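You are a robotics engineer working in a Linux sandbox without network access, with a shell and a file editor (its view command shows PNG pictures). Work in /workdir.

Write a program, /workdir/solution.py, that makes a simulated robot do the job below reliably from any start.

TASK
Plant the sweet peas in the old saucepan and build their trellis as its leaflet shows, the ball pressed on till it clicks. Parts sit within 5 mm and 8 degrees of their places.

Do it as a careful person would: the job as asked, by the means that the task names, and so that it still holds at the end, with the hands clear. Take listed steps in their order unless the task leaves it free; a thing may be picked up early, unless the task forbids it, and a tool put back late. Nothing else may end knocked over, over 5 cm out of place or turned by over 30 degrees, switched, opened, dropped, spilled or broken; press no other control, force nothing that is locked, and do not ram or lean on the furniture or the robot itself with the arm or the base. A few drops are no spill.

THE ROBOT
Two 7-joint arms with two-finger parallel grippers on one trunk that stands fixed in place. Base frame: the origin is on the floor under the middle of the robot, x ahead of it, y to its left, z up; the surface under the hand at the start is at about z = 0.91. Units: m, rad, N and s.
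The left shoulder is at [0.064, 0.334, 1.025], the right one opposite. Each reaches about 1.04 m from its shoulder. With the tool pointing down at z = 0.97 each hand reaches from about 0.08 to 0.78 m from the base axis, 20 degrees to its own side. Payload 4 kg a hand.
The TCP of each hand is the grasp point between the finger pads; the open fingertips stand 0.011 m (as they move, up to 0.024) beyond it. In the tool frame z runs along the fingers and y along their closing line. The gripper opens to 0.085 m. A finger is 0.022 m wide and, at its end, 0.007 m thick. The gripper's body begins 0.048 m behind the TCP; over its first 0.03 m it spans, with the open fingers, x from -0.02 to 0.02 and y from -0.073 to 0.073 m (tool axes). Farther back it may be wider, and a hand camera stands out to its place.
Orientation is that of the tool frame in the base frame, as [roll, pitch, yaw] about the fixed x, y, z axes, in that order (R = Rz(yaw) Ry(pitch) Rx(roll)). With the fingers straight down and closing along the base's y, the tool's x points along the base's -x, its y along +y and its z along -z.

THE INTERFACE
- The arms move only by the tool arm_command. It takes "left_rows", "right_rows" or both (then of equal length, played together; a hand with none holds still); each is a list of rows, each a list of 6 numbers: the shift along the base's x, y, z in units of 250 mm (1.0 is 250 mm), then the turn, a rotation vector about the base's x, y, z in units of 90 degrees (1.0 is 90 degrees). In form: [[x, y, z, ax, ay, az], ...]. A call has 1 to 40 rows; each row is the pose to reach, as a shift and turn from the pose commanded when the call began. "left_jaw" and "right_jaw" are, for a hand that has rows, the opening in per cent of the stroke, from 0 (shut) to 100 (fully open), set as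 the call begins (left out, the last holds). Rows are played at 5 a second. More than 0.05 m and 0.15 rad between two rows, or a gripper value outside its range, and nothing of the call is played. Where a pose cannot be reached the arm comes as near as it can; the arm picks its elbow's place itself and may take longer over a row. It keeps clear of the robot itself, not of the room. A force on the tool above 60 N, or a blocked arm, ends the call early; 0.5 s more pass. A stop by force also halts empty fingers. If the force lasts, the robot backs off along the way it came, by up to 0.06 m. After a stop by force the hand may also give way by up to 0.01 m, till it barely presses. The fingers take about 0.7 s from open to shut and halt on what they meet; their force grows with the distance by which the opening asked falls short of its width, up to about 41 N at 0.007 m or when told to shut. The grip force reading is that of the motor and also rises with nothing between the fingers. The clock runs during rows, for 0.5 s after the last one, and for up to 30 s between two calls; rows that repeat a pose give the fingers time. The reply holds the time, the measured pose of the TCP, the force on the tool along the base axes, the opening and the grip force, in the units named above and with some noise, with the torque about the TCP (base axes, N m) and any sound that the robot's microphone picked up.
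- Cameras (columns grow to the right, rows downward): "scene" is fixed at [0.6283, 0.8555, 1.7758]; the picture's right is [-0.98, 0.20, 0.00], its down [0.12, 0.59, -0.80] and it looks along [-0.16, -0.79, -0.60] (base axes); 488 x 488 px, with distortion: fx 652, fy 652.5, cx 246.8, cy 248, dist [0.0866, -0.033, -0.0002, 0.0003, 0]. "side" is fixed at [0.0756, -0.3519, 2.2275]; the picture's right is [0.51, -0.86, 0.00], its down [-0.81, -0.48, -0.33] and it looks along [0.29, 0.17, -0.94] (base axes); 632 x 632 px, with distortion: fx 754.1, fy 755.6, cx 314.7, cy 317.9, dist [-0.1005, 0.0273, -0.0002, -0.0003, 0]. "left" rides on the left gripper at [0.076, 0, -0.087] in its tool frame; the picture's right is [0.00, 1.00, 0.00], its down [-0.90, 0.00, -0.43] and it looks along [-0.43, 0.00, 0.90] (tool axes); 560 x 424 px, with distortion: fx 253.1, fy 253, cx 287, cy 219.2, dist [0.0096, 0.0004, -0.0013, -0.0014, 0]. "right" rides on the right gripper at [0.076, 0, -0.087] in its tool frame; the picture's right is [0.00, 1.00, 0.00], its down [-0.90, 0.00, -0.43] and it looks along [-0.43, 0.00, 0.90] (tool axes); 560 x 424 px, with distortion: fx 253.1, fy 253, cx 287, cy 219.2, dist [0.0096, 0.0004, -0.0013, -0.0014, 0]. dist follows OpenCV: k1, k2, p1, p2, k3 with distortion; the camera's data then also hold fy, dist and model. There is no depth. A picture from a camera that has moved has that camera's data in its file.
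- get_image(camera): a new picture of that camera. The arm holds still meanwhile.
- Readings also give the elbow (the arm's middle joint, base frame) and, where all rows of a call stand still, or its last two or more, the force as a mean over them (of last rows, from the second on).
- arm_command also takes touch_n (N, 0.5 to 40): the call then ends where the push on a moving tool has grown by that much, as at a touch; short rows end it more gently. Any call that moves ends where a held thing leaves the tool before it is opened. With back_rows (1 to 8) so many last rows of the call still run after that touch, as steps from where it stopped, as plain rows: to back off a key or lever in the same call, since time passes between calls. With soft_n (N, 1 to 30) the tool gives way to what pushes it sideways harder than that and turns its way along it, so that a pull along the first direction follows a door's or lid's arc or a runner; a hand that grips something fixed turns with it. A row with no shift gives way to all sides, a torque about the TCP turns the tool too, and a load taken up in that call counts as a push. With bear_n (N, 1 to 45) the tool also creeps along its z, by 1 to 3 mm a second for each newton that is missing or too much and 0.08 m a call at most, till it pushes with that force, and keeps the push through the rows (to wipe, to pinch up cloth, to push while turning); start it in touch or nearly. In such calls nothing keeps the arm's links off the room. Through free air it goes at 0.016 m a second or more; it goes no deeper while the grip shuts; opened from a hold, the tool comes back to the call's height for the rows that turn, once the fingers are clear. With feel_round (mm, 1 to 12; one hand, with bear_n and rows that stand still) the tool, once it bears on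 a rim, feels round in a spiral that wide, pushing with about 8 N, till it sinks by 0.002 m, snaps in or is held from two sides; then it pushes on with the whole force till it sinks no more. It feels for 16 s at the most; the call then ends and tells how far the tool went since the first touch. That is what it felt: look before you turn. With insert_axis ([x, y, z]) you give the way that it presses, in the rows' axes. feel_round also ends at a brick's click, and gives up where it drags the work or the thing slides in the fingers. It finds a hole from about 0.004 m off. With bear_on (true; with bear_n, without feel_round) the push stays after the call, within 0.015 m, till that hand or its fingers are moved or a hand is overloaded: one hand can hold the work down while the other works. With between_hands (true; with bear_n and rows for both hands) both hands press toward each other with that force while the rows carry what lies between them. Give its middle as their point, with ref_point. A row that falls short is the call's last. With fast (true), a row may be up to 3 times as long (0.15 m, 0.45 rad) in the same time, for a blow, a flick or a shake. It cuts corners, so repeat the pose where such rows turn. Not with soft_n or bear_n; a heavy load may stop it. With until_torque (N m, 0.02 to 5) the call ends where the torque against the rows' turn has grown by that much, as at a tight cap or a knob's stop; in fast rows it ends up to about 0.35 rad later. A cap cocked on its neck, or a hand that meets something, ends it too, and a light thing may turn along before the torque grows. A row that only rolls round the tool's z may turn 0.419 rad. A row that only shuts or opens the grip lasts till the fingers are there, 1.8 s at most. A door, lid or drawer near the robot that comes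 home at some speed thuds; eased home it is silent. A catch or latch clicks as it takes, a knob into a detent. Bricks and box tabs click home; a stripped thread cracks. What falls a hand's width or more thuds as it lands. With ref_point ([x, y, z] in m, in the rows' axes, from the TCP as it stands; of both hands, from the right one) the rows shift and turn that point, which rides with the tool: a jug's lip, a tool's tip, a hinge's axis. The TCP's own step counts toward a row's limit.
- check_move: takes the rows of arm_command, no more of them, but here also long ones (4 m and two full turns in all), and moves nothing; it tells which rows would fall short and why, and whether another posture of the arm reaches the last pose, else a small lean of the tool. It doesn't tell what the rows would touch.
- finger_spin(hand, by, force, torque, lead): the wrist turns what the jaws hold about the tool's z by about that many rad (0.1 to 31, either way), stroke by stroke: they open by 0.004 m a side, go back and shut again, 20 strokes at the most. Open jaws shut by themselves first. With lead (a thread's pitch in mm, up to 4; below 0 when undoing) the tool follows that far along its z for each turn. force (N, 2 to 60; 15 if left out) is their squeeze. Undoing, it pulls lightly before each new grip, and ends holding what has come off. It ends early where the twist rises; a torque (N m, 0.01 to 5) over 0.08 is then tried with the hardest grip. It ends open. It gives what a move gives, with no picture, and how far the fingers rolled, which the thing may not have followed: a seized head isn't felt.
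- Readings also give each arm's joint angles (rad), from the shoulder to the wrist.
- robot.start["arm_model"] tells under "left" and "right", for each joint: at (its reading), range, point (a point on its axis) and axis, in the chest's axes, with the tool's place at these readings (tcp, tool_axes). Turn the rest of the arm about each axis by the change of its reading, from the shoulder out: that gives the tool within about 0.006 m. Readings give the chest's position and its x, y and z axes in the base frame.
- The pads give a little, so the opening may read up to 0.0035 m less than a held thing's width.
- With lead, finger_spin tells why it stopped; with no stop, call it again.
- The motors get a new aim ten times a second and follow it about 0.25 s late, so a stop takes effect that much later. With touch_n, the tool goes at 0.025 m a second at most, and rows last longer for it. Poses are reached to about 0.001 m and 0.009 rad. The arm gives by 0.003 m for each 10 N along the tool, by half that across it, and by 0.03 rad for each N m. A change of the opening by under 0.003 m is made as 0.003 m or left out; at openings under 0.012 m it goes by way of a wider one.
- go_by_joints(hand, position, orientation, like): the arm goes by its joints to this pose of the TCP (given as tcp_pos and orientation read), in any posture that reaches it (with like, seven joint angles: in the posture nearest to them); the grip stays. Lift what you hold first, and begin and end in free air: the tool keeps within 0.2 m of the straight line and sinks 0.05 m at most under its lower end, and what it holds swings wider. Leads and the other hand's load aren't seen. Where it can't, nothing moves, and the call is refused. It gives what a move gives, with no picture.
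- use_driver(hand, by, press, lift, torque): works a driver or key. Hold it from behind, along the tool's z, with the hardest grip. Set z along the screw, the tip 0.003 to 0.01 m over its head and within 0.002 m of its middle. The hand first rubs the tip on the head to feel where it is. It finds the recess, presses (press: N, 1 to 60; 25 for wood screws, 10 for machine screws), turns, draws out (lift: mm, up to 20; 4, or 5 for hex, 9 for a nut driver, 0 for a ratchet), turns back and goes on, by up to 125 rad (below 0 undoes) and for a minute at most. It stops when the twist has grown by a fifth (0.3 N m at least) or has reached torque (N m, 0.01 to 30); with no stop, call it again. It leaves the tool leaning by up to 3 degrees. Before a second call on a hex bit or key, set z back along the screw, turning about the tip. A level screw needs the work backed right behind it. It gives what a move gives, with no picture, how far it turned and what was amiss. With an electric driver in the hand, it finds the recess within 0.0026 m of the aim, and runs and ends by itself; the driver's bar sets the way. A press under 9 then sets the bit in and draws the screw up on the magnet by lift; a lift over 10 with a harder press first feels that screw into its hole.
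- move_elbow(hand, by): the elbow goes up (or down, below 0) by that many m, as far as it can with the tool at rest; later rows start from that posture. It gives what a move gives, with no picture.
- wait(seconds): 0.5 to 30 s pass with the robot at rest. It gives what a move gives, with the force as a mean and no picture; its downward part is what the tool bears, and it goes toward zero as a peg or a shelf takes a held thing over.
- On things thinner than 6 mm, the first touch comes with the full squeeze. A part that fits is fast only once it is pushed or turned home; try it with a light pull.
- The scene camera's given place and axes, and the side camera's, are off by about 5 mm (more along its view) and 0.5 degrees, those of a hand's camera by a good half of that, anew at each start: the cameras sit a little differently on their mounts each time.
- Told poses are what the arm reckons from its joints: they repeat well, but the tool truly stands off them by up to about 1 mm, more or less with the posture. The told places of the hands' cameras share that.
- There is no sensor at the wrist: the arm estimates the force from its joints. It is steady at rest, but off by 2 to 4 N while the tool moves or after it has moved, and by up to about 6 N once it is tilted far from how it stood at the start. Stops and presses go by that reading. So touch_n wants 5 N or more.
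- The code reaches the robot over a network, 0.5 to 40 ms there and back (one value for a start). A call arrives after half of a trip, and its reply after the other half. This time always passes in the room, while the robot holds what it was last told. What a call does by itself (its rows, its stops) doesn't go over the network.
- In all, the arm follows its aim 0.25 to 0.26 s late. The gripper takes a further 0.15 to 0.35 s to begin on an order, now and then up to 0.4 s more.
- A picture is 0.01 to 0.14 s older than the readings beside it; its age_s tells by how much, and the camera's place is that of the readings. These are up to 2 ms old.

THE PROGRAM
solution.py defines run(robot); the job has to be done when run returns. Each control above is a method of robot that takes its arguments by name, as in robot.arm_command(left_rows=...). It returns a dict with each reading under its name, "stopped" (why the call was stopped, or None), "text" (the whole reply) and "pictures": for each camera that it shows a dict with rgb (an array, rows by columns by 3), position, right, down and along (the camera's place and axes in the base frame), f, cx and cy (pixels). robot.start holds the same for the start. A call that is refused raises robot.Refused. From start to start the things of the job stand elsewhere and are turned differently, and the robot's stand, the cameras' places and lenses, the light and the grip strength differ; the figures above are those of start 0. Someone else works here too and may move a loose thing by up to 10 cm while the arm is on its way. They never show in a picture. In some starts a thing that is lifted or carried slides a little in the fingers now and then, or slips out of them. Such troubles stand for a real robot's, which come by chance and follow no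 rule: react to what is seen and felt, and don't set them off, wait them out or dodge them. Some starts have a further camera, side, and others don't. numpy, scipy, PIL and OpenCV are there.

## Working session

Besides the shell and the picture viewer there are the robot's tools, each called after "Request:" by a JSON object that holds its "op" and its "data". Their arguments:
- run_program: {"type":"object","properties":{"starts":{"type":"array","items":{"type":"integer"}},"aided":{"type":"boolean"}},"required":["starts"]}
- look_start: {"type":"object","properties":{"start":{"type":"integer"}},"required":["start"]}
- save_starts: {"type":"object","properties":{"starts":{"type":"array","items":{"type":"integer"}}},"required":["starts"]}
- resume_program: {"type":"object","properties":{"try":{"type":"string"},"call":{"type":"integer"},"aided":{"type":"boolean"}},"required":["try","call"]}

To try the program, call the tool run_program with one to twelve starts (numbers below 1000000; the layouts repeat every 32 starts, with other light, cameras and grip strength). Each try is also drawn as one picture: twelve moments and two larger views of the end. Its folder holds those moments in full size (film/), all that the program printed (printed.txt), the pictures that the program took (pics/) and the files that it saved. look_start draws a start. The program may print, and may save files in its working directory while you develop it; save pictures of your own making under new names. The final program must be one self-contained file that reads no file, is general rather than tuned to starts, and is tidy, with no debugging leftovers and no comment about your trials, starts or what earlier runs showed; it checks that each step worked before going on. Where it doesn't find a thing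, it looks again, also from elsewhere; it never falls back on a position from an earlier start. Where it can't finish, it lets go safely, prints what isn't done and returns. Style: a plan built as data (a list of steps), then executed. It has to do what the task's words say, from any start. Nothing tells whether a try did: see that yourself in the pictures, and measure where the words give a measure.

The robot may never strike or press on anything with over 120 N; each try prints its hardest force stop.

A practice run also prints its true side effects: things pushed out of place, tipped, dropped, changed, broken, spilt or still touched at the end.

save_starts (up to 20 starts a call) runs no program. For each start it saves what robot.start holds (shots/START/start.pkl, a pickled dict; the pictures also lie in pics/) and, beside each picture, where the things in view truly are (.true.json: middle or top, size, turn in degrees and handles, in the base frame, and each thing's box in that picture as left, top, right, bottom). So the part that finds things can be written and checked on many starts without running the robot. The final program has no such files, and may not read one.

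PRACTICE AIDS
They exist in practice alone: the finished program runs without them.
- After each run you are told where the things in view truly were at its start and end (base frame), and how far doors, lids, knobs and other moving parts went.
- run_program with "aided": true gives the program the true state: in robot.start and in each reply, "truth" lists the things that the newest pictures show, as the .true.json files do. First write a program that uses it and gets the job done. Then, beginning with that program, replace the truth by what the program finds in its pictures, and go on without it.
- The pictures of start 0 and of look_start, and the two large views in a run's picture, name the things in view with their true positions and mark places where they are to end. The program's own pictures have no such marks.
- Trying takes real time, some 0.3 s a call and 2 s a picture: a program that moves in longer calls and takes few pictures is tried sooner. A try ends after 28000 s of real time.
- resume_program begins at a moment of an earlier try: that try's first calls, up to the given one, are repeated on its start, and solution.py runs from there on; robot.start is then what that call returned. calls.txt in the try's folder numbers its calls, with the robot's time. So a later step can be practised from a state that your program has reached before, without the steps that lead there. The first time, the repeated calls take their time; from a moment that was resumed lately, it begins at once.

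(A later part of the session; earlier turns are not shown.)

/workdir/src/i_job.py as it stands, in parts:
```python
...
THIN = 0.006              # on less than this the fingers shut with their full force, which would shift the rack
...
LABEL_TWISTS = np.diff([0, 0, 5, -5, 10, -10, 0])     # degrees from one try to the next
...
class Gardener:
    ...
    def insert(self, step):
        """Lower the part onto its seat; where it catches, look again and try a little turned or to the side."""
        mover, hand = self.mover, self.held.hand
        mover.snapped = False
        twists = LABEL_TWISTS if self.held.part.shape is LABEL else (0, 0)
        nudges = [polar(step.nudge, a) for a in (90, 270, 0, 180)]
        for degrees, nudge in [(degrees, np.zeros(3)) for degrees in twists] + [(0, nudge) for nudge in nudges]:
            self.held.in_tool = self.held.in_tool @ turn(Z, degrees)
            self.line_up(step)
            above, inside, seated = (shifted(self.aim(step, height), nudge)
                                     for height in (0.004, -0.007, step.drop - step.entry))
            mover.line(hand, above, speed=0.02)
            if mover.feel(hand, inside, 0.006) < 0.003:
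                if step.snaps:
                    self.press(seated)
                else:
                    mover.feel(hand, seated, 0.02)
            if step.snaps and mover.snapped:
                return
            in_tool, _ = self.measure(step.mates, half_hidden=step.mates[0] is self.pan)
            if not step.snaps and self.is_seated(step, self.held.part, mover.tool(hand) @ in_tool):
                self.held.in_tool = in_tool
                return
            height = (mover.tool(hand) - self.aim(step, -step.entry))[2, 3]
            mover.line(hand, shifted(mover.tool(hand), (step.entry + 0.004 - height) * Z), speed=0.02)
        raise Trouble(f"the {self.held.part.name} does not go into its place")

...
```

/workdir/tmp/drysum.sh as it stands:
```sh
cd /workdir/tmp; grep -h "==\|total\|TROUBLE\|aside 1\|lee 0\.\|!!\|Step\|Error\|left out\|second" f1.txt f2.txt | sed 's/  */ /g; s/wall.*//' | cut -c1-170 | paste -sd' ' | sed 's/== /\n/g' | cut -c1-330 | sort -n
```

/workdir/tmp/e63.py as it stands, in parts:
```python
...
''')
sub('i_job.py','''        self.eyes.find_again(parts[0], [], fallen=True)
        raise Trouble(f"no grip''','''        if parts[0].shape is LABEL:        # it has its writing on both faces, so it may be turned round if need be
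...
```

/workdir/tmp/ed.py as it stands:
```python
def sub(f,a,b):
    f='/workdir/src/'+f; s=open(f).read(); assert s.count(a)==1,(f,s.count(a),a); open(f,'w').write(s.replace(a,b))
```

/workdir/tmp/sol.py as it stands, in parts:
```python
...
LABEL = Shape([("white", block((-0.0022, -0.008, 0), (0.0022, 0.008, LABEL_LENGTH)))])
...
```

```bash
cd /workdir/tmp; python - <<'E'
from ed import sub
sub('i_job.py', "twists = LABEL_TWISTS if self.held.part.shape is LABEL else (0, 0)", "twists = LABEL_TWISTS if self.held.part.shape is LABEL and self.held.width > THIN else (0, 0)")
E
cd ..; cat src/f_mover.py
```

```text
# ---------------------------------------------------------------- moving

STROKE = 0.085
CAMERA = np.array([0.076, 0, -0.087])
LEVERS = np.array([0.7, 0.8, 0.55, 0.6, 0.3, 0.33, 0.12])    # how far each joint swings the hand, per rad
MARGIN = 0.01                                                # kept to spare on free paths
HAND_BULK = np.array([(0, 0, z, 0.046, 0.008) for z in (-0.12, -0.17, -0.22, -0.27)]
                     + [(0, y, z, r, 0.008) for z, r in ((-0.065, 0.04), (-0.012, 0.034)) for y in (-0.036, 0.036)]
                     + [(0.072, 0, -0.1, 0.034, 0.008), (0.055, 0, -0.155, 0.052, 0.008)])
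NO_LOAD = np.zeros((0, 5))


def other(hand):
    return HANDS[hand == "left"]


def travel(a, b):
    return np.linalg.norm((a - b) * (LEVERS + 0.2), axis=-1)


def load_spheres(shape, in_tool):
    points = place(in_tool, shape.sparse)
    return np.c_[points, np.full((len(points), 2), (0.004, 0.006))]


def along(tools, spacing):
    """Tool poses on the straight ways between these, no farther apart than the spacing."""
    result = [tools[0]]
    for a, b in zip(tools, tools[1:]):
        count = int(np.linalg.norm(difference(a, b) * (1, 1, 1, 0.2, 0.2, 0.2)) / spacing) + 1
        result += [between(a, b, (k + 1) / count) for k in range(count)]
    return np.array(result)


class Pathfinder:
    """Grows two trees of free ways in joint space till they meet, then straightens the path."""

    def __init__(self, arm, allowed, random):
        self.arm, self.allowed, self.random = arm, allowed, random

    @staticmethod
    def steps(a, b):
        return np.linspace(a, b, int(np.abs(b - a) @ LEVERS / 0.025) + 2)[1:]

    def free(self, a, b):
        postures = self.steps(a, b)
        return all(self.allowed(postures[k::4]).all() for k in (1, 3, 0, 2) if k < len(postures))

    def extend(self, tree, aim, branch=None):
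        """Grow a branch (the nearest, if none is given) toward an aim; returns it, or None if it is stuck."""
        branch = branch or tree[travel(np.array([b[-1] for b in tree]), aim).argmin()]
        postures = self.steps(branch[-1], aim)
        for first in range(0, len(postures), 6):
            good = self.allowed(postures[first:first + 6])
            if not good.all():
                postures = postures[:int(0.75 * (first + good.argmin()))]
                break
        if len(postures):
            tree.append(branch + [postures[-1]])
            return tree[-1]
        return None

    def sprout(self, end):
        """A tree that begins with the straight ways out of a tight spot."""
        tree, tool = [[end]], self.arm.forward(end[None])[0][0]
        for way in (Z, -tool[:3, 2], Z - tool[:3, 2], Z - X, Z + Y - X):
            branch = [end]
            for distance in (0.03, 0.07, 0.12, 0.18, 0.25):
                (aim,), (reached,) = self.arm.follow(branch[-1][None], shifted(tool, distance * unit(way)))
                branch = reached and self.arm.slack(aim) > 0.04 and self.extend(tree, aim, branch)
                if not branch or (branch[-1] != aim).any():
                    break
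        return tree

    def between(self, start, goal):
        if self.free(start, goal):
            return [start, goal]
        trees = [self.sprout(start), self.sprout(goal)]
        for attempt in range(500):
            tree, facing = trees[attempt % 2], trees[1 - attempt % 2]
            near = tree[self.random.integers(len(tree))][-1]
            near = near + self.random.random() ** 2 * (facing[0][0] - near)
            aim = near + self.random.normal(0, self.random.uniform(0.05, 0.3 + attempt / 500), 7) * (1 - LEVERS / 2)
            branch = self.extend(tree, np.clip(aim, self.arm.low + 0.06, self.arm.high - 0.06))
            answer = branch and self.extend(facing, branch[-1])
            if answer and (answer[-1] == branch[-1]).all():
                path = branch + answer[-2::-1]
                return self.straighten(path[::-1] if attempt % 2 else path)
        return None

    def straighten(self, path):
        for _ in range(3):
            short = [0]
            while short[-1] < len(path) - 1:
                short.append(next(k for k in range(len(path) - 1, short[-1], -1)
                                  if k == short[-1] + 1 or self.free(path[short[-1]], path[k])))
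            path = [path[k] for k in short]
            for k in range(1, len(path) - 1):
                legs = travel(np.array(path[k - 1:k + 1]), np.array(path[k:k + 2]))
                straight = path[k - 1] + legs[0] / legs.sum() * (path[k + 1] - path[k - 1])
                for share in [0.5, 0.25] + [0.7 * joint for joint in np.eye(7)]:
                    nearer = path[k] + share * (straight - path[k])
                    worthwhile = travel(nearer, path[k]) > 0.04
                    if worthwhile and self.free(path[k - 1], nearer) and self.free(nearer, path[k + 1]):
                        path[k] = nearer
        return path


class Mover:
    """The robot's readings, cameras and moves."""

    def __init__(self, robot, room):
        self.robot, self.room, self.readings = robot, room, robot.start
        self.arms = {hand: Arm(robot.start, hand) for hand in HANDS}
        self.mounts = {hand: np.eye(4) for hand in HANDS}
        self.loads = {hand: NO_LOAD for hand in HANDS}
        self.least_widths = {hand: 0.0 for hand in HANDS}
        self.snapped = False
        self.random = np.random.default_rng(0)

    def tool(self, hand):
        rotation = Rotation.from_euler("xyz", self.readings[hand + "_orientation"]).as_matrix()
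        return pose(self.readings[hand + "_tcp_pos"], rotation)

    def posture(self, hand):
        return np.array(self.readings[hand + "_joint angles"])

    def width(self, hand):
        return float(np.clip(self.readings[hand + "_width"], 0, STROKE))

    def body(self, hand):
        return self.arms[hand].spheres(self.posture(hand)[None], hand_spheres(self.width(hand)))[0]

    def bulk(self, hand, postures=None):
        """The arm as a few large spheres, now or in each of these postures."""
        postures = self.posture(hand)[None] if postures is None else postures
        return self.arms[hand].spheres(postures, np.vstack([HAND_BULK, self.loads[hand][::6] + (0, 0, 0, 0.01, 0)]))

    def view(self, hand):
        picture = self.robot.get_image(camera=hand)["pictures"][hand]
        return View(picture, hand, self.mounts[hand], np.vstack([self.body(h) for h in HANDS]))

    def take_load(self, hand, spheres):
        self.loads[hand] = spheres
        self.least_widths[hand] = max(self.width(hand) - 0.006, self.width(hand) / 3) if len(spheres) else 0.0

    def call(self, control, **arguments):
        """Use a control of the robot; returns why it was stopped, if it was."""
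        try:
            self.readings = getattr(self.robot, control)(**arguments)
        except self.robot.Refused as refusal:
            raise NoRoom(f"the robot refused a move: {refusal}") from refusal
        self.snapped |= bool(re.search("heard:.*(snap|click)", self.readings["text"]))
        for hand in HANDS:
            if len(self.loads[hand]) and ("left the tool" in (self.readings["stopped"] or "")
                                          or self.width(hand) < self.least_widths[hand]):
                self.take_load(hand, NO_LOAD)
                raise Slipped(f"the part slipped out of the {hand} hand")
        return self.readings["stopped"]

    def jaw(self, hand, width):
        opening = float(np.clip(100 * width / STROKE, 0, 100))
        return self.call("arm_command", **{hand + "_rows": [[0.0] * 6], hand + "_jaw": opening})

    def line(self, hand, goal, speed=0.1, **options):
        """Move straight; returns why the move was stopped, if it was."""
        step = difference(self.tool(hand), goal)
        count = int(min(max(np.linalg.norm(step[:3]) / (0.2 * speed), np.linalg.norm(step[3:]) / 0.1), 39)) + 1
        rows = np.outer(np.arange(1, count + 1) / count, step / np.repeat([0.25, np.pi / 2], 3))
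        return self.call("arm_command", **{hand + "_rows": rows.tolist()}, **options)

    def feel(self, hand, goal, speed, force=6):
        """Go to a pose unless something bears against it, through a passing rub; returns the way that is left."""
        left = np.inf
        for _ in range(6):
            touched = self.line(hand, goal, speed, touch_n=force)
            left, before = np.linalg.norm(difference(self.tool(hand), goal)[:3]), left
            if not touched:
                return 0.0
            if left < 0.002 or left > before - 0.001:
                break
        return left

    def rise(self, hand, height):
        """Go straight up toward a height, as far as the arm and the room allow."""
        arm, start, posture = self.arms[hand], self.tool(hand), self.posture(hand)[None]
        at_tool = np.vstack([hand_spheres(self.width(hand)), self.loads[hand]])
        others, goal = np.vstack([self.bulk(other(hand))[0], MAST]), start

        def spare(q):
            return np.r_[self.room.gap(arm.spheres(q, at_tool)), apart(self.bulk(hand, q), others), arm.steadiness(q)]

        least = np.minimum(spare(posture), 0) - 0.002
        while goal[2, 3] < height:
            posture, (reached,) = arm.follow(posture, shifted(goal, 0.01 * Z))
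            if not reached or arm.slack(posture) < 0.03 or (spare(posture) < least).any():
                break
            goal = shifted(goal, 0.01 * Z)
        if goal is not start:
            self.line(hand, goal)

    def routes(self, hand, tools, margin=0.0):
        """Arm postures along straight moves through these tool poses: (postures, room to spare)."""
        arm = self.arms[hand]
        tools = along(tools, 0.04)
        route = arm.postures(tools[0])[:, None]
        if apart(carry(tools, HAND_BULK), arm.column[:4]).min() < margin:
            route = route[:0]
        for tool in tools[1:]:
            if len(route):
                q, reached = arm.follow(route[:, -1], tool)
                route = np.concatenate([route, q[:, None]], 1)[reached & (arm.slack(q) > 0.05)]
        if not len(route):
            return route, np.zeros(0)
        links = arm.link_spheres(arm.forward(route.reshape(-1, 7))[1])
        fixed = np.vstack([MAST, self.arms[other(hand)].column])
        spare = np.minimum(self.room.gap(links), apart(links, fixed)).reshape(route.shape[:2]).min(1)
        ease = np.minimum(0.15 * arm.slack(route), 0.1 * np.abs(route[..., 5])).min(1)    # a straight wrist is unsteady
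        return route[spare > margin], np.minimum(spare, ease)[spare > margin]

    def path(self, hand, goal):
        """Postures from here to a goal, with free and straight ways between them in joint space."""
        arm, load = self.arms[hand], self.loads[hand]
        at_tool = np.vstack([hand_spheres(self.width(hand)), load])
        others = np.vstack([self.bulk(other(hand))[0], MAST])

        def spare(postures):
            """Room to the things and the robot; the hand stays off the table, and a load low over it."""
            spheres, bulk = arm.spheres(postures, at_tool), self.bulk(hand, postures)
            robot = np.minimum(apart(bulk, others), apart(bulk[:, len(arm.LINKS):], arm.column[:4]))
            lowest = (spheres[..., 2] - spheres[..., 3])[:, len(arm.LINKS):].min(1)
            x, _, z = spheres[:, -len(load):, :3].mean(1).T
            return np.c_[self.room.gap(spheres), robot, arm.steadiness(postures) + unsteady, lowest - TABLE - 0.07,
                         np.minimum(x - front, TABLE + 0.52 - z) if len(load) else np.ones(len(x))]

        def allowed(postures):
            """Near an end that is itself tight, less room is asked for."""
            gained = widening * np.abs(postures[:, None] - ends) @ LEVERS
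            return (spare(postures) > np.minimum((at_ends + gained[..., None]).min(1), MARGIN)).all(1)

        ends = np.array([self.posture(hand), goal])
        for widening, inset, unsteady in ((0.06, 0.06, 0), (0.06, 0.06, 1), (0.02, 0.02, 1), (0.008, -0.06, 1)):
            front = self.room.back - TABLE_DEPTH + inset
            at_ends = spare(ends) - (0.002, 0.002, 0.002, 0.01, 0.02)
            path = Pathfinder(arm, allowed, self.random).between(*ends)
            if path:
                return path
        return None

    def swing(self, hand, start, goal):
        """Go by the joints, in nearly straight pieces: round a long bend the robot would choose a way of its own."""
        postures, largest = np.linspace(start, goal, 5), np.abs(goal - start).max()
        if largest < 0.003:
            return
        tools = self.arms[hand].forward(postures)[0]
        straight = carry(between(tools[0], tools[-1], 0.5)[None], HAND_BULK)
        bend = np.linalg.norm(carry(tools[2:3], HAND_BULK) - straight, axis=2).max()
        if bend < 0.008 + max(self.room.gap(self.bulk(hand, postures)).min(), 0) / 2 and largest < 0.8:
            with warnings.catch_warnings():
                warnings.filterwarnings("ignore", "Gimbal lock")
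                orientation = Rotation.from_matrix(tools[-1, :3, :3]).as_euler("xyz").tolist()
            try:
                stopped = self.call("go_by_joints", hand=hand, position=tools[-1, :3, 3].tolist(),
                                    orientation=orientation, like=goal.tolist())
            except NoRoom:
                stopped = largest < 0.15 and self.line(hand, tools[-1])
            if stopped:
                raise Trouble(f"the {hand} arm was {stopped}")
            if largest < 0.15 or np.abs(difference(self.tool(hand), tools[-1])).max() < 0.03:
                return
        halts = start + np.outer((0.5, 0.4, 0.6, 0.3, 0.7), goal - start)
        halt = halts[np.minimum(self.arms[hand].steadiness(halts), MARGIN).argmax()]
        self.swing(hand, start, halt)
        self.swing(hand, halt, goal)

    def go(self, hand, route, may_ask=True, lookout=lambda: None):
        """Go to the first posture of a route, with a lookout before each leg; the other arm makes way for all of it."""
        sweep = np.vstack(self.bulk(hand, route))
        if apart(self.bulk(other(hand)), sweep) < MARGIN and may_ask:
            self.make_way(other(hand), sweep)
        path = self.path(hand, route[0])
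        if path is None and may_ask:
            self.make_way(other(hand), np.vstack(self.bulk(hand, np.linspace(self.posture(hand), route[0], 6))))
            path = self.path(hand, route[0])
        if path is None:
            raise NoRoom(f"no free way for the {hand} arm")
        for start, goal in zip(path, path[1:]):
            lookout()
            self.swing(hand, start, goal)

    def take_up(self, hand, options, sweep=NO_LOAD, may_ask=False):
        """Go to one of these (cost, tool pose), the cheapest with the way there counted in."""
        at_tool = np.vstack([hand_spheres(self.width(hand)), self.loads[hand]])
        others = np.vstack([MAST, sweep] + ([] if may_ask else [self.bulk(other(hand))[0]]))
        found, count = [], 0
        for cost, tool in options:
            if apart(carry(tool[None], HAND_BULK), others) > MARGIN \
                    and self.room.gap(carry(tool[None], at_tool)) > 1.5 * MARGIN:
                routes, spare = self.routes(hand, [tool], MARGIN)
                if len(routes):
                    clear = np.minimum(apart(self.bulk(hand, routes[:, 0]), others),
                                       self.arms[hand].steadiness(routes[:, 0]) + MARGIN / 2)
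                    costs = cost + travel(routes[:, 0], self.posture(hand)) - 20 * np.minimum(spare, clear)
                    if clear.max() > 1.5 * MARGIN:
                        best = np.where(clear > 1.5 * MARGIN, costs, np.inf).argmin()
                        found.append((costs[best], routes[best]))
                        count += 1
            if count == 40:
                break
        for _, route in sorted(found, key=lambda option: option[0])[:3]:
            try:
                return self.go(hand, route, may_ask)
            except NoRoom:
                continue
        raise NoRoom(f"no free place for the {hand} hand")

    def make_way(self, hand, sweep):
        side, here = SIDES[hand], self.tool(hand)
        tools = [shifted(pointing(azimuth, tilt, above), (x, side * y, z)) for x, y, z, azimuth, tilt, above
                 in product((0.24, 0.33), (0.2, 0.3, 0.4), np.arange(1.12, 1.7, 0.12), (-40, 0, 40), (15, 60), (0, 1))]
        tools += [shifted(here, (-x, side * y, z)) for x, y, z in product((0, 0.06, 0.12), repeat=3)]
        options = [(np.linalg.norm(difference(here, tool) * (2, 2, 2, 0.5, 0.5, 0.5)), tool) for tool in tools]
        options.sort(key=lambda option: option[0])
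        try:
            self.take_up(hand, options, sweep + (0, 0, 0, 0.03, 0))
        except NoRoom:
            self.take_up(hand, options, sweep)

    def rise_clear(self, hand):
        """Lift a hand above all that may stand on the table, with a free choice of the arm's posture."""
        tool = self.tool(hand)
        rises = [(x, SIDES[hand] * y, max(self.room.floor + 0.05 - tool[2, 3], 0))
                 for x, y in product((0, -0.03, 0.03), repeat=2)]
        self.take_up(hand, [(20 * np.hypot(*rise[:2]), shifted(tool @ turn(Y, -tilt), rise))
                            for rise, tilt in product(rises, (20, 35))], may_ask=True)

    def park(self, hand):
        """Take a hand well clear of everything."""
        things = [np.c_[place(t.frame, t.shape.sparse[::10]), np.full((len(t.shape.sparse[::10]), 2), (0.05, 0))]
                  for t in self.room.things if t.frame is not None]
        if things and apart(self.bulk(hand), np.vstack(things)) < 0:
            self.make_way(hand, np.vstack(things))

    def watch(self, hand, points, distance, dislike, ignore=()):
        """A list with a view of these points, by the other hand if this one is full; empty if it can't get there."""
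        hand = other(hand) if len(self.loads[hand]) else hand
        try:
            self.aim_camera(hand, points, distance, dislike, ignore=ignore, may_ask=not len(self.loads[other(hand)]))
        except Slipped:
            raise
        except Trouble as trouble:
            print(f"One look is left out: {trouble}.")
            return []
        return [self.view(hand)]

    def aim_camera(self, hand, points, distance, dislike, sweep=NO_LOAD, ignore=(), may_ask=False):
        """Turn a camera on these points from a direction that is little disliked and that nothing blocks."""
        points = np.reshape(points, (-1, 3))
        middle = (points.min(0) + points.max(0)) / 2
        blocking = self.bulk(other(hand))[0, :0 if may_ask else None] if sweep is NO_LOAD else self.body(other(hand))
        here = self.tool(hand)
        options = []
        for azimuth, elevation, farther in product(range(0, 360, 15), (10, 25, 40, 55, 70), (1, 1.3, 1.7)):
            toward = polar(np.cos(np.radians(elevation)), azimuth, np.sin(np.radians(elevation)))
            eye = middle + farther * distance * toward
            if np.linalg.norm(eye - self.arms[hand].shoulder) > 0.9 or dislike(azimuth, elevation) > 10:
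                continue
            hidden = 1 - self.room.in_sight(eye, points, np.vstack([blocking, MAST]), ignore).mean()
            for roll in range(0, 360, 90):
                tool = pointing(azimuth + 180, 90 - elevation, False) @ turn(Z, roll) @ turn(Y, 10)
                tool = shifted(tool, eye - place(tool, CAMERA))
                cost = dislike(azimuth, elevation) + 8 * hidden + 3 * (farther - 1)
                options.append((cost + 0.3 * np.linalg.norm(difference(here, tool)[3:]), tool))
        self.take_up(hand, sorted(options, key=lambda option: option[0]), sweep, may_ask)
```

```bash
cd /workdir; bash tmp/drysum.sh | tail -n +27; pkill -f pert.py; cat tmp/build.sh; bash tmp/build.sh dev; tail -3 solution.py | cut -c1-100; ls tmp/*.py | grep -i "chk\|end\|sum\|res" 
```

```text
125 total sim 492 
126 total sim 496 
127 total sim 432 
128 total sim 502 
129 total sim 465 
130 total sim 479 
131 total sim 494 
132 
133 total sim 471 
135
#!/bin/bash
# build.sh            -> tmp/sol.py only
# build.sh dev [state.pkl] -> solution.py with the dev logger ; build.sh final -> clean solution.py
cd /workdir; cat src/[a-y]_*.py > tmp/sol.py
if [ "$1" = dev ]; then cat tmp/sol.py src/z_dev.py > solution.py
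  if [ -n "$2" ]; then echo "RESUME = '$(base64 -w0 $2)'" >> solution.py; fi
  if [ -f tmp/extra.py ]; then cat tmp/extra.py >> solution.py; fi
fi
if [ "$1" = final ]; then cp tmp/sol.py solution.py; fi
def run(robot):
    try: _run(Spy(robot))
    except Exception as e: print("CRASH", repr(e), [f"{f.name}:{f.lineno}" for f in traceback.extrac
tmp/sum.py
```

Request:
{"op": "run_program", "data": {"starts": [289,416,80,81,82,83,84,85,86,87,90,91], "aided": true}}

```text
start 289: the program ran to its end; ended at 592 s after 440 calls; force stops 0; side effects: none; picture: runs/054_start289/film.png
truly, at the start (base frame, m): old red saucepan middle [0.509, -0.08, 0.962], turned -91.0 degrees; white trellis hoop middle [0.411, -0.407, 0.918], turned 79.0 degrees; sweet pea seedling middle [0.357, -0.07, 0.951], turned -90.0 degrees; blue trellis hoop middle [0.629, 0.061, 0.918], turned -92.0 degrees; sweet pea seedling middle [0.338, -0.134, 0.951], turned -82.0 degrees; beaded cane middle [0.569, -0.445, 1.06], turned -87.0 degrees; sweet pea label middle [0.572, -0.494, 0.962], turned -87.0 degrees; sweet pea seedling middle [0.362, -0.271, 0.951], turned -3.0 degrees; beaded cane middle [0.566, -0.395, 1.06], turned -87.0 degrees; beaded cane middle [0.564, -0.345, 1.06], turned -87.0 degrees; green trellis dome middle [0.472, 0.115, 0.948], turned -86.0 degrees; yellow ball finial middle [0.455, -0.285, 0.925], turned 39.0 degrees; cane rack middle [0.567, -0.42, 0.93], turned -87.0 degrees; small pink saucer middle [0.652, 0.28, 0.919], turned -90.0 degrees; trellis leaflet middle [0.816, -0.11, 1.043], turned -90.0 degrees; bare succulent middle [0.772, 0.22, 0.945], turned -90.0 degrees
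truly, at the end (base frame, m): old red saucepan middle [0.509, -0.08, 0.962], turned -91.0 degrees; white trellis hoop middle [0.508, -0.147, 1.156], turned 149.0 degrees; sweet pea seedling middle [0.528, -0.111, 0.991], turned -106.0 degrees; blue trellis hoop middle [0.513, -0.145, 1.083], turned -90.0 degrees; sweet pea seedling middle [0.527, -0.18, 0.991], turned -113.0 degrees; beaded cane middle [0.476, -0.201, 1.07], turned -60.0 degrees; sweet pea label middle [0.444, -0.181, 0.997], turned -89.0 degrees; sweet pea seedling middle [0.469, -0.144, 0.991], turned 0.0 degrees; beaded cane middle [0.478, -0.09, 1.07], turned -45.0 degrees; beaded cane middle [0.573, -0.146, 1.07], turned -56.0 degrees; green trellis dome middle [0.525, -0.145, 1.237], turned -91.0 degrees; yellow ball finial middle [0.509, -0.145, 1.283], turned -154.0 degrees
Step 'slide on the blue hoop': the blue hoop has slid in the fingers.
Step 'set the dome on the canes': the dome has slid in the fingers.
All steps are done.

start 416: the program ran to its end; ended at 777 s after 549 calls; force stops 0; side effects: none; picture: runs/054_start416/film.png
truly, at the start (base frame, m): old red saucepan middle [0.496, -0.034, 0.962], turned -85.0 degrees; white trellis hoop middle [0.315, -0.343, 0.918], turned 177.0 degrees; sweet pea seedling middle [0.304, -0.021, 0.951], turned -93.0 degrees; blue trellis hoop middle [0.561, 0.131, 0.918], turned -73.0 degrees; sweet pea seedling middle [0.334, -0.111, 0.951], turned -55.0 degrees; beaded cane middle [0.477, -0.391, 1.06], turned -77.0 degrees; sweet pea label middle [0.487, -0.44, 0.962], turned -78.0 degrees; sweet pea seedling middle [0.33, -0.203, 0.951], turned -175.0 degrees; beaded cane middle [0.466, -0.342, 1.06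], turned -77.0 degrees; beaded cane middle [0.455, -0.293, 1.06], turned -77.0 degrees; green trellis dome middle [0.34, 0.119, 0.948], turned -83.0 degrees; yellow ball finial middle [0.265, -0.224, 0.925], turned -154.0 degrees; cane rack middle [0.471, -0.366, 0.93], turned -78.0 degrees; trellis leaflet middle [0.766, -0.06, 1.043], turned -90.0 degrees
truly, at the end (base frame, m): old red saucepan middle [0.491, -0.039, 0.962], turned -79.0 degrees; white trellis hoop middle [0.505, -0.103, 1.156], turned -79.0 degrees; sweet pea seedling middle [0.465, -0.109, 0.991], turned -107.0 degrees; blue trellis hoop middle [0.505, -0.104, 1.083], turned -79.0 degrees; sweet pea seedling middle [0.515, -0.066, 0.991], turned -49.0 degrees; beaded cane middle [0.481, -0.164, 1.07], turned -51.0 degrees; sweet pea label middle [0.447, -0.15, 0.998], turned -80.0 degrees; sweet pea seedling middle [0.53, -0.134, 0.991], turned -165.0 degrees; beaded cane middle [0.461, -0.055, 1.07], turned -33.0 degrees; beaded cane middle [0.566, -0.092, 1.07], turned -18.0 degrees; green trellis dome middle [0.497, -0.118, 1.237], turned 161.0 degrees; yellow ball finial middle [0.502, -0.103, 1.283], turned -136.0 degrees
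Step 'stand the label in its slot': the label has turned in the fingers.
Step 'stand the label in its slot': the label has slid in the fingers.
Step 'stand the label in its slot': the saucepan is not found again.
All steps are done.

start 80: the program ran to its end; ended at 623 s after 454 calls; force stops 0; side effects: none; picture: runs/054_start80/film.png
truly, at the start (base frame, m): old red saucepan middle [0.402, -0.125, 0.962], turned -90.0 degrees; white trellis hoop middle [0.308, -0.442, 0.918], turned -30.0 degrees; sweet pea seedling middle [0.551, -0.168, 0.951], turned -22.0 degrees; blue trellis hoop middle [0.516, 0.044, 0.918], turned -96.0 degrees; sweet pea seedling middle [0.259, -0.18, 0.951], turned 133.0 degrees; beaded cane middle [0.467, -0.462, 1.06], turned -87.0 degrees; sweet pea label middle [0.469, -0.512, 0.962], turned -88.0 degrees; sweet pea seedling middle [0.242, -0.269, 0.951], turned 105.0 degrees; beaded cane middle [0.465, -0.413, 1.06], turned -87.0 degrees; beaded cane middle [0.463, -0.363, 1.06], turned -87.0 degrees; green trellis dome middle [0.343, 0.057, 0.948], turned -100.0 degrees; yellow ball finial middle [0.579, -0.391, 0.925], turned -141.0 degrees; cane rack middle [0.466, -0.437, 0.93], turned -88.0 degrees; trellis leaflet middle [0.716, -0.16, 1.043], turned -90.0 degrees; small pink saucer middle [0.552, 0.23, 0.919], turned -90.0 degrees
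truly, at the end (base frame, m): old red saucepan middle [0.402, -0.125, 0.962], turned -90.0 degrees; white trellis hoop middle [0.404, -0.19, 1.156], turned -90.0 degrees; sweet pea seedling middle [0.421, -0.225, 0.991], turned -25.0 degrees; blue trellis hoop middle [0.405, -0.189, 1.083], turned -91.0 degrees; sweet pea seedling middle [0.424, -0.155, 0.991], turned 140.0 degrees; beaded cane middle [0.37, -0.245, 1.07], turned -45.0 degrees; sweet pea label middle [0.338, -0.226, 0.998], turned -94.0 degrees; sweet pea seedling middle [0.362, -0.191, 0.991], turned 105.0 degrees; beaded cane middle [0.37, -0.134, 1.07], turned -46.0 degrees; beaded cane middle [0.466, -0.19, 1.07], turned -60.0 degrees; green trellis dome middle [0.418, -0.19, 1.237], turned -91.0 degrees; yellow ball finial middle [0.402, -0.189, 1.283], turned -127.0 degrees
All steps are done.

start 81: the program ran to its end; ended at 674 s after 474 calls; force stops 0; side effects: none; picture: runs/054_start81/film.png
truly, at the start (base frame, m): old red saucepan middle [0.457, -0.027, 0.962], turned -88.0 degrees; white trellis hoop middle [0.399, -0.393, 0.918], turned 158.0 degrees; sweet pea seedling middle [0.295, -0.079, 0.951], turned 13.0 degrees; blue trellis hoop middle [0.512, 0.139, 0.918], turned -103.0 degrees; sweet pea seedling middle [0.609, -0.144, 0.951], turned 97.0 degrees; beaded cane middle [0.582, -0.361, 1.06], turned -95.0 degrees; sweet pea label middle [0.577, -0.411, 0.962], turned -95.0 degrees; sweet pea seedling middle [0.308, -0.203, 0.951], turned -12.0 degrees; beaded cane middle [0.586, -0.312, 1.06], turned -95.0 degrees; beaded cane middle [0.591, -0.262, 1.06], turned -95.0 degrees; green trellis dome middle [0.34, 0.143, 0.948], turned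 -90.0 degrees; yellow ball finial middle [0.45, -0.24, 0.925], turned 108.0 degrees; cane rack middle [0.584, -0.336, 0.93], turned -95.0 degrees
truly, at the end (base frame, m): old red saucepan middle [0.457, -0.027, 0.962], turned -88.0 degrees; white trellis hoop middle [0.458, -0.091, 1.156], turned 32.0 degrees; sweet pea seedling middle [0.481, -0.127, 0.991], turned 2.0 degrees; blue trellis hoop middle [0.462, -0.094, 1.083], turned -88.0 degrees; sweet pea seedling middle [0.477, -0.056, 0.991], turned 113.0 degrees; beaded cane middle [0.429, -0.149, 1.07], turned -73.0 degrees; sweet pea label middle [0.397, -0.13, 0.998], turned -88.0 degrees; sweet pea seedling middle [0.421, -0.095, 0.991], turned 3.0 degrees; beaded cane middle [0.426, -0.039, 1.07], turned -40.0 degrees; beaded cane middle [0.523, -0.091, 1.07], turned -74.0 degrees; green trellis dome middle [0.452, -0.106, 1.237], turned 152.0 degrees; yellow ball finial middle [0.459, -0.092, 1.283], turned -158.0 degrees
Step 'slide on the white hoop': the fingers did not close on the white hoop.
Step 'slide on the white hoop': the white hoop has slid in the fingers.
All steps are done.

start 82: the program ran to its end; ended at 588 s after 430 calls; force stops 0; side effects: none; picture: runs/054_start82/film.png
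truly, at the start (base frame, m): old red saucepan middle [0.452, -0.025, 0.962], turned -90.0 degrees; white trellis hoop middle [0.345, -0.286, 0.918], turned -92.0 degrees; sweet pea seedling middle [0.285, -0.078, 0.951], turned 38.0 degrees; blue trellis hoop middle [0.527, 0.161, 0.918], turned -75.0 degrees; sweet pea seedling middle [0.609, -0.092, 0.951], turned -57.0 degrees; beaded cane middle [0.519, -0.359, 1.06], turned -91.0 degrees; sweet pea label middle [0.518, -0.409, 0.962], turned -91.0 degrees; sweet pea seedling middle [0.324, -0.167, 0.951], turned 3.0 degrees; beaded cane middle [0.519, -0.309, 1.06], turned -91.0 degrees; beaded cane middle [0.52, -0.259, 1.06], turned -91.0 degrees; green trellis dome middle [0.335, 0.126, 0.948], turned -91.0 degrees; yellow ball finial middle [0.606, -0.332, 0.925], turned 119.0 degrees; cane rack middle [0.519, -0.334, 0.93], turned -91.0 degrees; trellis leaflet middle [0.766, -0.06, 1.043], turned -90.0 degrees; small pink saucer middle [0.602, 0.33, 0.919], turned -90.0 degrees; bare succulent middle [0.722, 0.27, 0.945], turned -90.0 degrees
truly, at the end (base frame, m): old red saucepan middle [0.452, -0.025, 0.962], turned -90.0 degrees; white trellis hoop middle [0.451, -0.092, 1.156], turned 150.0 degrees; sweet pea seedling middle [0.413, -0.09, 0.991], turned 21.0 degrees; blue trellis hoop middle [0.455, -0.091, 1.083], turned -90.0 degrees; sweet pea seedling middle [0.472, -0.126, 0.991], turned -56.0 degrees; beaded cane middle [0.42, -0.146, 1.07], turned -75.0 degrees; sweet pea label middle [0.388, -0.126, 0.997], turned -91.0 degrees; sweet pea seedling middle [0.471, -0.056, 0.991], turned 0.0 degrees; beaded cane middle [0.42, -0.035, 1.07], turned -60.0 degrees; beaded cane middle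 [0.516, -0.09, 1.07], turned -61.0 degrees; green trellis dome middle [0.468, -0.09, 1.237], turned -90.0 degrees; yellow ball finial middle [0.452, -0.09, 1.283], turned -117.0 degrees
Step 'stand cane 3 in its ferrule': the right arm was stopped (right hand): the arm was blocked (upper arm on something outside); the commanded pose is now the measured one.
All steps are done.

start 83: the program ran to its end; ended at 597 s after 437 calls; force stops 0; side effects: none; picture: runs/054_start83/film.png
truly, at the start (base frame, m): old red saucepan middle [0.407, -0.125, 0.962], turned -88.0 degrees; white trellis hoop middle [0.308, -0.521, 0.918], turned -53.0 degrees; sweet pea seedling middle [0.25, -0.295, 0.951], turned 110.0 degrees; blue trellis hoop middle [0.498, 0.023, 0.918], turned -53.0 degrees; sweet pea seedling middle [0.569, -0.161, 0.951], turned -11.0 degrees; beaded cane middle [0.493, -0.459, 1.06], turned -108.0 degrees; sweet pea label middle [0.478, -0.506, 0.962], turned -108.0 degrees; sweet pea seedling middle [0.559, -0.259, 0.951], turned -133.0 degrees; beaded cane middle [0.509, -0.411, 1.06], turned -108.0 degrees; beaded cane middle [0.524, -0.363, 1.06], turned -108.0 degrees; green trellis dome middle [0.285, 0.007, 0.948], turned -88.0 degrees; yellow ball finial middle [0.218, -0.36, 0.925], turned -67.0 degrees; cane rack middle [0.501, -0.435, 0.93], turned -108.0 degrees; trellis leaflet middle [0.715, -0.178, 1.043], turned -90.0 degrees; small pink saucer middle [0.552, 0.23, 0.919], turned -90.0 degrees; bare succulent middle [0.672, 0.17, 0.945], turned -90.0 degrees
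truly, at the end (base frame, m): old red saucepan middle [0.407, -0.125, 0.962], turned -88.0 degrees; white trellis hoop middle [0.408, -0.188, 1.156], turned 32.0 degrees; sweet pea seedling middle [0.369, -0.192, 0.991], turned 137.0 degrees; blue trellis hoop middle [0.413, -0.19, 1.083], turned -88.0 degrees; sweet pea seedling middle [0.429, -0.155, 0.991], turned -9.0 degrees; beaded cane middle [0.379, -0.247, 1.07], turned -73.0 degrees; sweet pea label middle [0.347, -0.228, 0.998], turned -88.0 degrees; sweet pea seedling middle [0.429, -0.224, 0.991], turned -133.0 degrees; beaded cane middle [0.376, -0.136, 1.07], turned -13.0 degrees; beaded cane middle [0.473, -0.188, 1.07], turned -73.0 degrees; green trellis dome middle [0.425, -0.19, 1.237], turned -88.0 degrees; yellow ball finial middle [0.409, -0.19, 1.283], turned -146.0 degrees
All steps are done.

start 84: the program ran to its end; ended at 622 s after 451 calls; force stops 0; side effects: none; picture: runs/054_start84/film.png
truly, at the start (base frame, m): old red saucepan middle [0.402, -0.125, 0.962], turned -90.0 degrees; white trellis hoop middle [0.292, -0.467, 0.918], turned 135.0 degrees; sweet pea seedling middle [0.549, -0.261, 0.951], turned 56.0 degrees; blue trellis hoop middle [0.496, 0.038, 0.918], turned -113.0 degrees; sweet pea seedling middle [0.239, -0.244, 0.951], turned 151.0 degrees; beaded cane middle [0.477, -0.449, 1.06], turned -81.0 degrees; sweet pea label middle [0.485, -0.498, 0.962], turned -81.0 degrees; sweet pea seedling middle [0.258, -0.118, 0.951], turned -120.0 degrees; beaded cane middle [0.469, -0.399, 1.06], turned -81.0 degrees; beaded cane middle [0.461, -0.35, 1.06], turned -81.0 degrees; green trellis dome middle [0.29, 0.019, 0.948], turned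 -95.0 degrees; yellow ball finial middle [0.317, -0.333, 0.925], turned 90.0 degrees; cane rack middle [0.473, -0.424, 0.93], turned -81.0 degrees; trellis leaflet middle [0.713, -0.156, 1.043], turned -90.0 degrees; small pink saucer middle [0.552, 0.23, 0.919], turned -90.0 degrees; bare succulent middle [0.672, 0.17, 0.945], turned -90.0 degrees
truly, at the end (base frame, m): old red saucepan middle [0.402, -0.125, 0.962], turned -90.0 degrees; white trellis hoop middle [0.404, -0.19, 1.156], turned -90.0 degrees; sweet pea seedling middle [0.421, -0.226, 0.991], turned 56.0 degrees; blue trellis hoop middle [0.401, -0.194, 1.083], turned 150.0 degrees; sweet pea seedling middle [0.361, -0.19, 0.991], turned 150.0 degrees; beaded cane middle [0.37, -0.246, 1.07], turned -44.0 degrees; sweet pea label middle [0.337, -0.226, 0.998], turned -92.0 degrees; sweet pea seedling middle [0.423, -0.156, 0.991], turned -149.0 degrees; beaded cane middle [0.37, -0.135, 1.07], turned -32.0 degrees; beaded cane middle [0.466, -0.19, 1.07], turned -60.0 degrees; green trellis dome middle [0.418, -0.19, 1.237], turned -90.0 degrees; yellow ball finial middle [0.402, -0.19, 1.283], turned 165.0 degrees
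All steps are done.

start 85: the program ran to its end; ended at 583 s after 438 calls; force stops 0; side effects: none; picture: runs/054_start85/film.png
truly, at the start (base frame, m): old red saucepan middle [0.502, -0.075, 0.962], turned -90.0 degrees; white trellis hoop middle [0.371, -0.367, 0.918], turned 174.0 degrees; sweet pea seedling middle [0.362, -0.071, 0.951], turned -92.0 degrees; blue trellis hoop middle [0.611, 0.108, 0.918], turned -78.0 degrees; sweet pea seedling middle [0.643, -0.257, 0.951], turned -111.0 degrees; beaded cane middle [0.524, -0.437, 1.06], turned -99.0 degrees; sweet pea label middle [0.516, -0.486, 0.962], turned -99.0 degrees; sweet pea seedling middle [0.644, -0.334, 0.951], turned -145.0 degrees; beaded cane middle [0.532, -0.388, 1.06], turned -99.0 degrees; beaded cane middle [0.54, -0.338, 1.06], turned -99.0 degrees; green trellis dome middle [0.392, 0.063, 0.948], turned -88.0 degrees; yellow ball finial middle [0.332, -0.225, 0.925], turned 77.0 degrees; cane rack middle [0.528, -0.412, 0.93], turned -99.0 degrees; trellis leaflet middle [0.816, -0.11, 1.043], turned -90.0 degrees; small pink saucer middle [0.652, 0.28, 0.919], turned -90.0 degrees
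truly, at the end (base frame, m): old red saucepan middle [0.502, -0.075, 0.962], turned -90.0 degrees; white trellis hoop middle [0.504, -0.14, 1.156], turned -90.0 degrees; sweet pea seedling middle [0.521, -0.106, 0.991], turned -103.0 degrees; blue trellis hoop middle [0.504, -0.141, 1.083], turned -89.0 degrees; sweet pea seedling middle [0.521, -0.174, 0.991], turned -99.0 degrees; beaded cane middle [0.47, -0.196, 1.07], turned -59.0 degrees; sweet pea label middle [0.438, -0.176, 0.997], turned -95.0 degrees; sweet pea seedling middle [0.462, -0.14, 0.991], turned -122.0 degrees; beaded cane middle [0.47, -0.085, 1.07], turned -44.0 degrees; beaded cane middle [0.566, -0.14, 1.07], turned -74.0 degrees; green trellis dome middle [0.518, -0.141, 1.237], turned -90.0 degrees; yellow ball finial middle [0.502, -0.141, 1.283], turned -170.0 degrees
All steps are done.

start 86: the program ran to its end; ended at 603 s after 446 calls; force stops 0; side effects: none; picture: runs/054_start86/film.png
truly, at the start (base frame, m): old red saucepan middle [0.452, -0.025, 0.962], turned -90.0 degrees; white trellis hoop middle [0.329, -0.388, 0.918], turned 78.0 degrees; sweet pea seedling middle [0.291, -0.191, 0.951], turned 169.0 degrees; blue trellis hoop middle [0.511, 0.092, 0.918], turned -83.0 degrees; sweet pea seedling middle [0.369, -0.245, 0.951], turned 92.0 degrees; beaded cane middle [0.494, -0.384, 1.06], turned -101.0 degrees; sweet pea label middle [0.484, -0.433, 0.962], turned -102.0 degrees; sweet pea seedling middle [0.626, -0.24, 0.951], turned -31.0 degrees; beaded cane middle [0.504, -0.335, 1.06], turned -101.0 degrees; beaded cane middle [0.514, -0.286, 1.06], turned -101.0 degrees; green trellis dome middle [0.345, 0.145, 0.948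], turned -92.0 degrees; yellow ball finial middle [0.296, -0.078, 0.925], turned -13.0 degrees; cane rack middle [0.499, -0.36, 0.93], turned -102.0 degrees; trellis leaflet middle [0.766, -0.06, 1.043], turned -90.0 degrees
truly, at the end (base frame, m): old red saucepan middle [0.452, -0.025, 0.962], turned -90.0 degrees; white trellis hoop middle [0.451, -0.092, 1.156], turned 150.0 degrees; sweet pea seedling middle [0.472, -0.125, 0.991], turned 168.0 degrees; blue trellis hoop middle [0.455, -0.09, 1.083], turned -87.0 degrees; sweet pea seedling middle [0.472, -0.055, 0.991], turned 115.0 degrees; beaded cane middle [0.42, -0.145, 1.07], turned -75.0 degrees; sweet pea label middle [0.388, -0.126, 0.997], turned -92.0 degrees; sweet pea seedling middle [0.413, -0.09, 0.991], turned 3.0 degrees; beaded cane middle [0.42, -0.035, 1.07], turned -59.0 degrees; beaded cane middle [0.516, -0.09, 1.07], turned -87.0 degrees; green trellis dome middle [0.444, -0.104, 1.237], turned 149.0 degrees; yellow ball finial middle [0.452, -0.09, 1.283], turned -135.0 degrees
The dome is not where it was; looking for it.
All steps are done.

start 87: the program ran to its end; ended at 587 s after 428 calls; force stops 0; side effects: none; picture: runs/054_start87/film.png
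truly, at the start (base frame, m): old red saucepan middle [0.456, -0.021, 0.962], turned -89.0 degrees; white trellis hoop middle [0.327, -0.401, 0.918], turned -88.0 degrees; sweet pea seedling middle [0.307, -0.043, 0.951], turned 3.0 degrees; blue trellis hoop middle [0.546, 0.099, 0.918], turned -99.0 degrees; sweet pea seedling middle [0.362, -0.218, 0.951], turned 105.0 degrees; beaded cane middle [0.494, -0.386, 1.06], turned -107.0 degrees; sweet pea label middle [0.479, -0.434, 0.962], turned -107.0 degrees; sweet pea seedling middle [0.304, -0.156, 0.951], turned 9.0 degrees; beaded cane middle [0.509, -0.339, 1.06], turned -107.0 degrees; beaded cane middle [0.524, -0.291, 1.06], turned -107.0 degrees; green trellis dome middle [0.35, 0.107, 0.948], turned -94.0 degrees; yellow ball finial middle [0.275, -0.099, 0.925], turned 174.0 degrees; cane rack middle [0.502, -0.362, 0.93], turned -107.0 degrees; trellis leaflet middle [0.766, -0.06, 1.043], turned -90.0 degrees; small pink saucer middle [0.602, 0.33, 0.919], turned -90.0 degrees; bare succulent middle [0.722, 0.27, 0.945], turned -90.0 degrees
truly, at the end (base frame, m): old red saucepan middle [0.456, -0.021, 0.962], turned -89.0 degrees; white trellis hoop middle [0.456, -0.085, 1.156], turned 31.0 degrees; sweet pea seedling middle [0.477, -0.052, 0.991], turned -15.0 degrees; blue trellis hoop middle [0.46, -0.086, 1.083], turned -89.0 degrees; sweet pea seedling middle [0.477, -0.121, 0.991], turned 108.0 degrees; beaded cane middle [0.426, -0.143, 1.07], turned -74.0 degrees; sweet pea label middle [0.395, -0.124, 0.998], turned -89.0 degrees; sweet pea seedling middle [0.417, -0.087, 0.991], turned 13.0 degrees; beaded cane middle [0.425, -0.032, 1.07], turned -44.0 degrees; beaded cane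 middle [0.521, -0.086, 1.07], turned -74.0 degrees; green trellis dome middle [0.473, -0.086, 1.237], turned -89.0 degrees; yellow ball finial middle [0.457, -0.087, 1.283], turned -145.0 degrees
All steps are done.

start 90: the program ran to its end; ended at 607 s after 444 calls; force stops 0; side effects: none; picture: runs/054_start90/film.png
truly, at the start (base frame, m): old red saucepan middle [0.52, -0.044, 0.962], turned -90.0 degrees; white trellis hoop middle [0.436, -0.325, 0.918], turned -82.0 degrees; sweet pea seedling middle [0.375, -0.159, 0.951], turned -5.0 degrees; blue trellis hoop middle [0.62, 0.112, 0.918], turned -91.0 degrees; sweet pea seedling middle [0.329, -0.068, 0.951], turned -88.0 degrees; beaded cane middle [0.588, -0.361, 1.06], turned -83.0 degrees; sweet pea label middle [0.594, -0.41, 0.962], turned -83.0 degrees; sweet pea seedling middle [0.666, -0.158, 0.951], turned 89.0 degrees; beaded cane middle [0.581, -0.311, 1.06], turned -83.0 degrees; beaded cane middle [0.575, -0.261, 1.06], turned -83.0 degrees; green trellis dome middle [0.462, 0.169, 0.948], turned -84.0 degrees; yellow ball finial middle [0.318, -0.312, 0.925], turned -86.0 degrees; cane rack middle [0.585, -0.336, 0.93], turned -83.0 degrees; trellis leaflet middle [0.816, -0.06, 1.043], turned -90.0 degrees
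truly, at the end (base frame, m): old red saucepan middle [0.52, -0.044, 0.962], turned -90.0 degrees; white trellis hoop middle [0.518, -0.111, 1.156], turned 149.0 degrees; sweet pea seedling middle [0.539, -0.076, 0.991], turned -1.0 degrees; blue trellis hoop middle [0.524, -0.109, 1.083], turned -90.0 degrees; sweet pea seedling middle [0.479, -0.109, 0.991], turned -107.0 degrees; beaded cane middle [0.487, -0.164, 1.07], turned -59.0 degrees; sweet pea label middle [0.455, -0.145, 0.998], turned -92.0 degrees; sweet pea seedling middle [0.54, -0.144, 0.991], turned 104.0 degrees; beaded cane middle [0.488, -0.053, 1.07], turned -46.0 degrees; beaded cane middle [0.584, -0.11, 1.07], turned -65.0 degrees; green trellis dome middle [0.535, -0.109, 1.237], turned -91.0 degrees; yellow ball finial middle [0.519, -0.108, 1.283], turned -143.0 degrees
All steps are done.

start 91: the program ran to its end; ended at 624 s after 458 calls; force stops 0; side effects: none; picture: runs/054_start91/film.png
truly, at the start (base frame, m): old red saucepan middle [0.502, -0.075, 0.962], turned -90.0 degrees; white trellis hoop middle [0.41, -0.477, 0.918], turned 15.0 degrees; sweet pea seedling middle [0.409, -0.276, 0.951], turned -149.0 degrees; blue trellis hoop middle [0.619, 0.04, 0.918], turned -99.0 degrees; sweet pea seedling middle [0.343, -0.117, 0.951], turned -129.0 degrees; beaded cane middle [0.584, -0.377, 1.06], turned -114.0 degrees; sweet pea label middle [0.564, -0.423, 0.962], turned -114.0 degrees; sweet pea seedling middle [0.326, -0.236, 0.951], turned -51.0 degrees; beaded cane middle [0.604, -0.332, 1.06], turned -114.0 degrees; beaded cane middle [0.624, -0.286, 1.06], turned -114.0 degrees; green trellis dome middle [0.442, 0.104, 0.948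], turned -77.0 degrees; yellow ball finial middle [0.405, -0.341, 0.925], turned -24.0 degrees; cane rack middle [0.594, -0.354, 0.93], turned -114.0 degrees; small pink saucer middle [0.652, 0.28, 0.919], turned -90.0 degrees; bare succulent middle [0.772, 0.22, 0.945], turned -90.0 degrees; trellis leaflet middle [0.816, -0.11, 1.043], turned -90.0 degrees
truly, at the end (base frame, m): old red saucepan middle [0.502, -0.075, 0.962], turned -90.0 degrees; white trellis hoop middle [0.501, -0.142, 1.156], turned 150.0 degrees; sweet pea seedling middle [0.522, -0.175, 0.991], turned -147.0 degrees; blue trellis hoop middle [0.507, -0.139, 1.083], turned -90.0 degrees; sweet pea seedling middle [0.523, -0.106, 0.991], turned -141.0 degrees; beaded cane middle [0.47, -0.195, 1.07], turned -95.0 degrees; sweet pea label middle [0.438, -0.176, 0.997], turned -90.0 degrees; sweet pea seedling middle [0.461, -0.14, 0.991], turned -53.0 degrees; beaded cane middle [0.47, -0.085, 1.07], turned -75.0 degrees; beaded cane middle [0.566, -0.14, 1.07], turned -86.0 degrees; green trellis dome middle [0.518, -0.14, 1.237], turned -90.0 degrees; yellow ball finial middle [0.502, -0.14, 1.283], turned -149.0 degrees
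The white hoop has slipped out of the fingers.
Step 'set the dome on the canes': the dome has slid in the fingers.
All steps are done.
```

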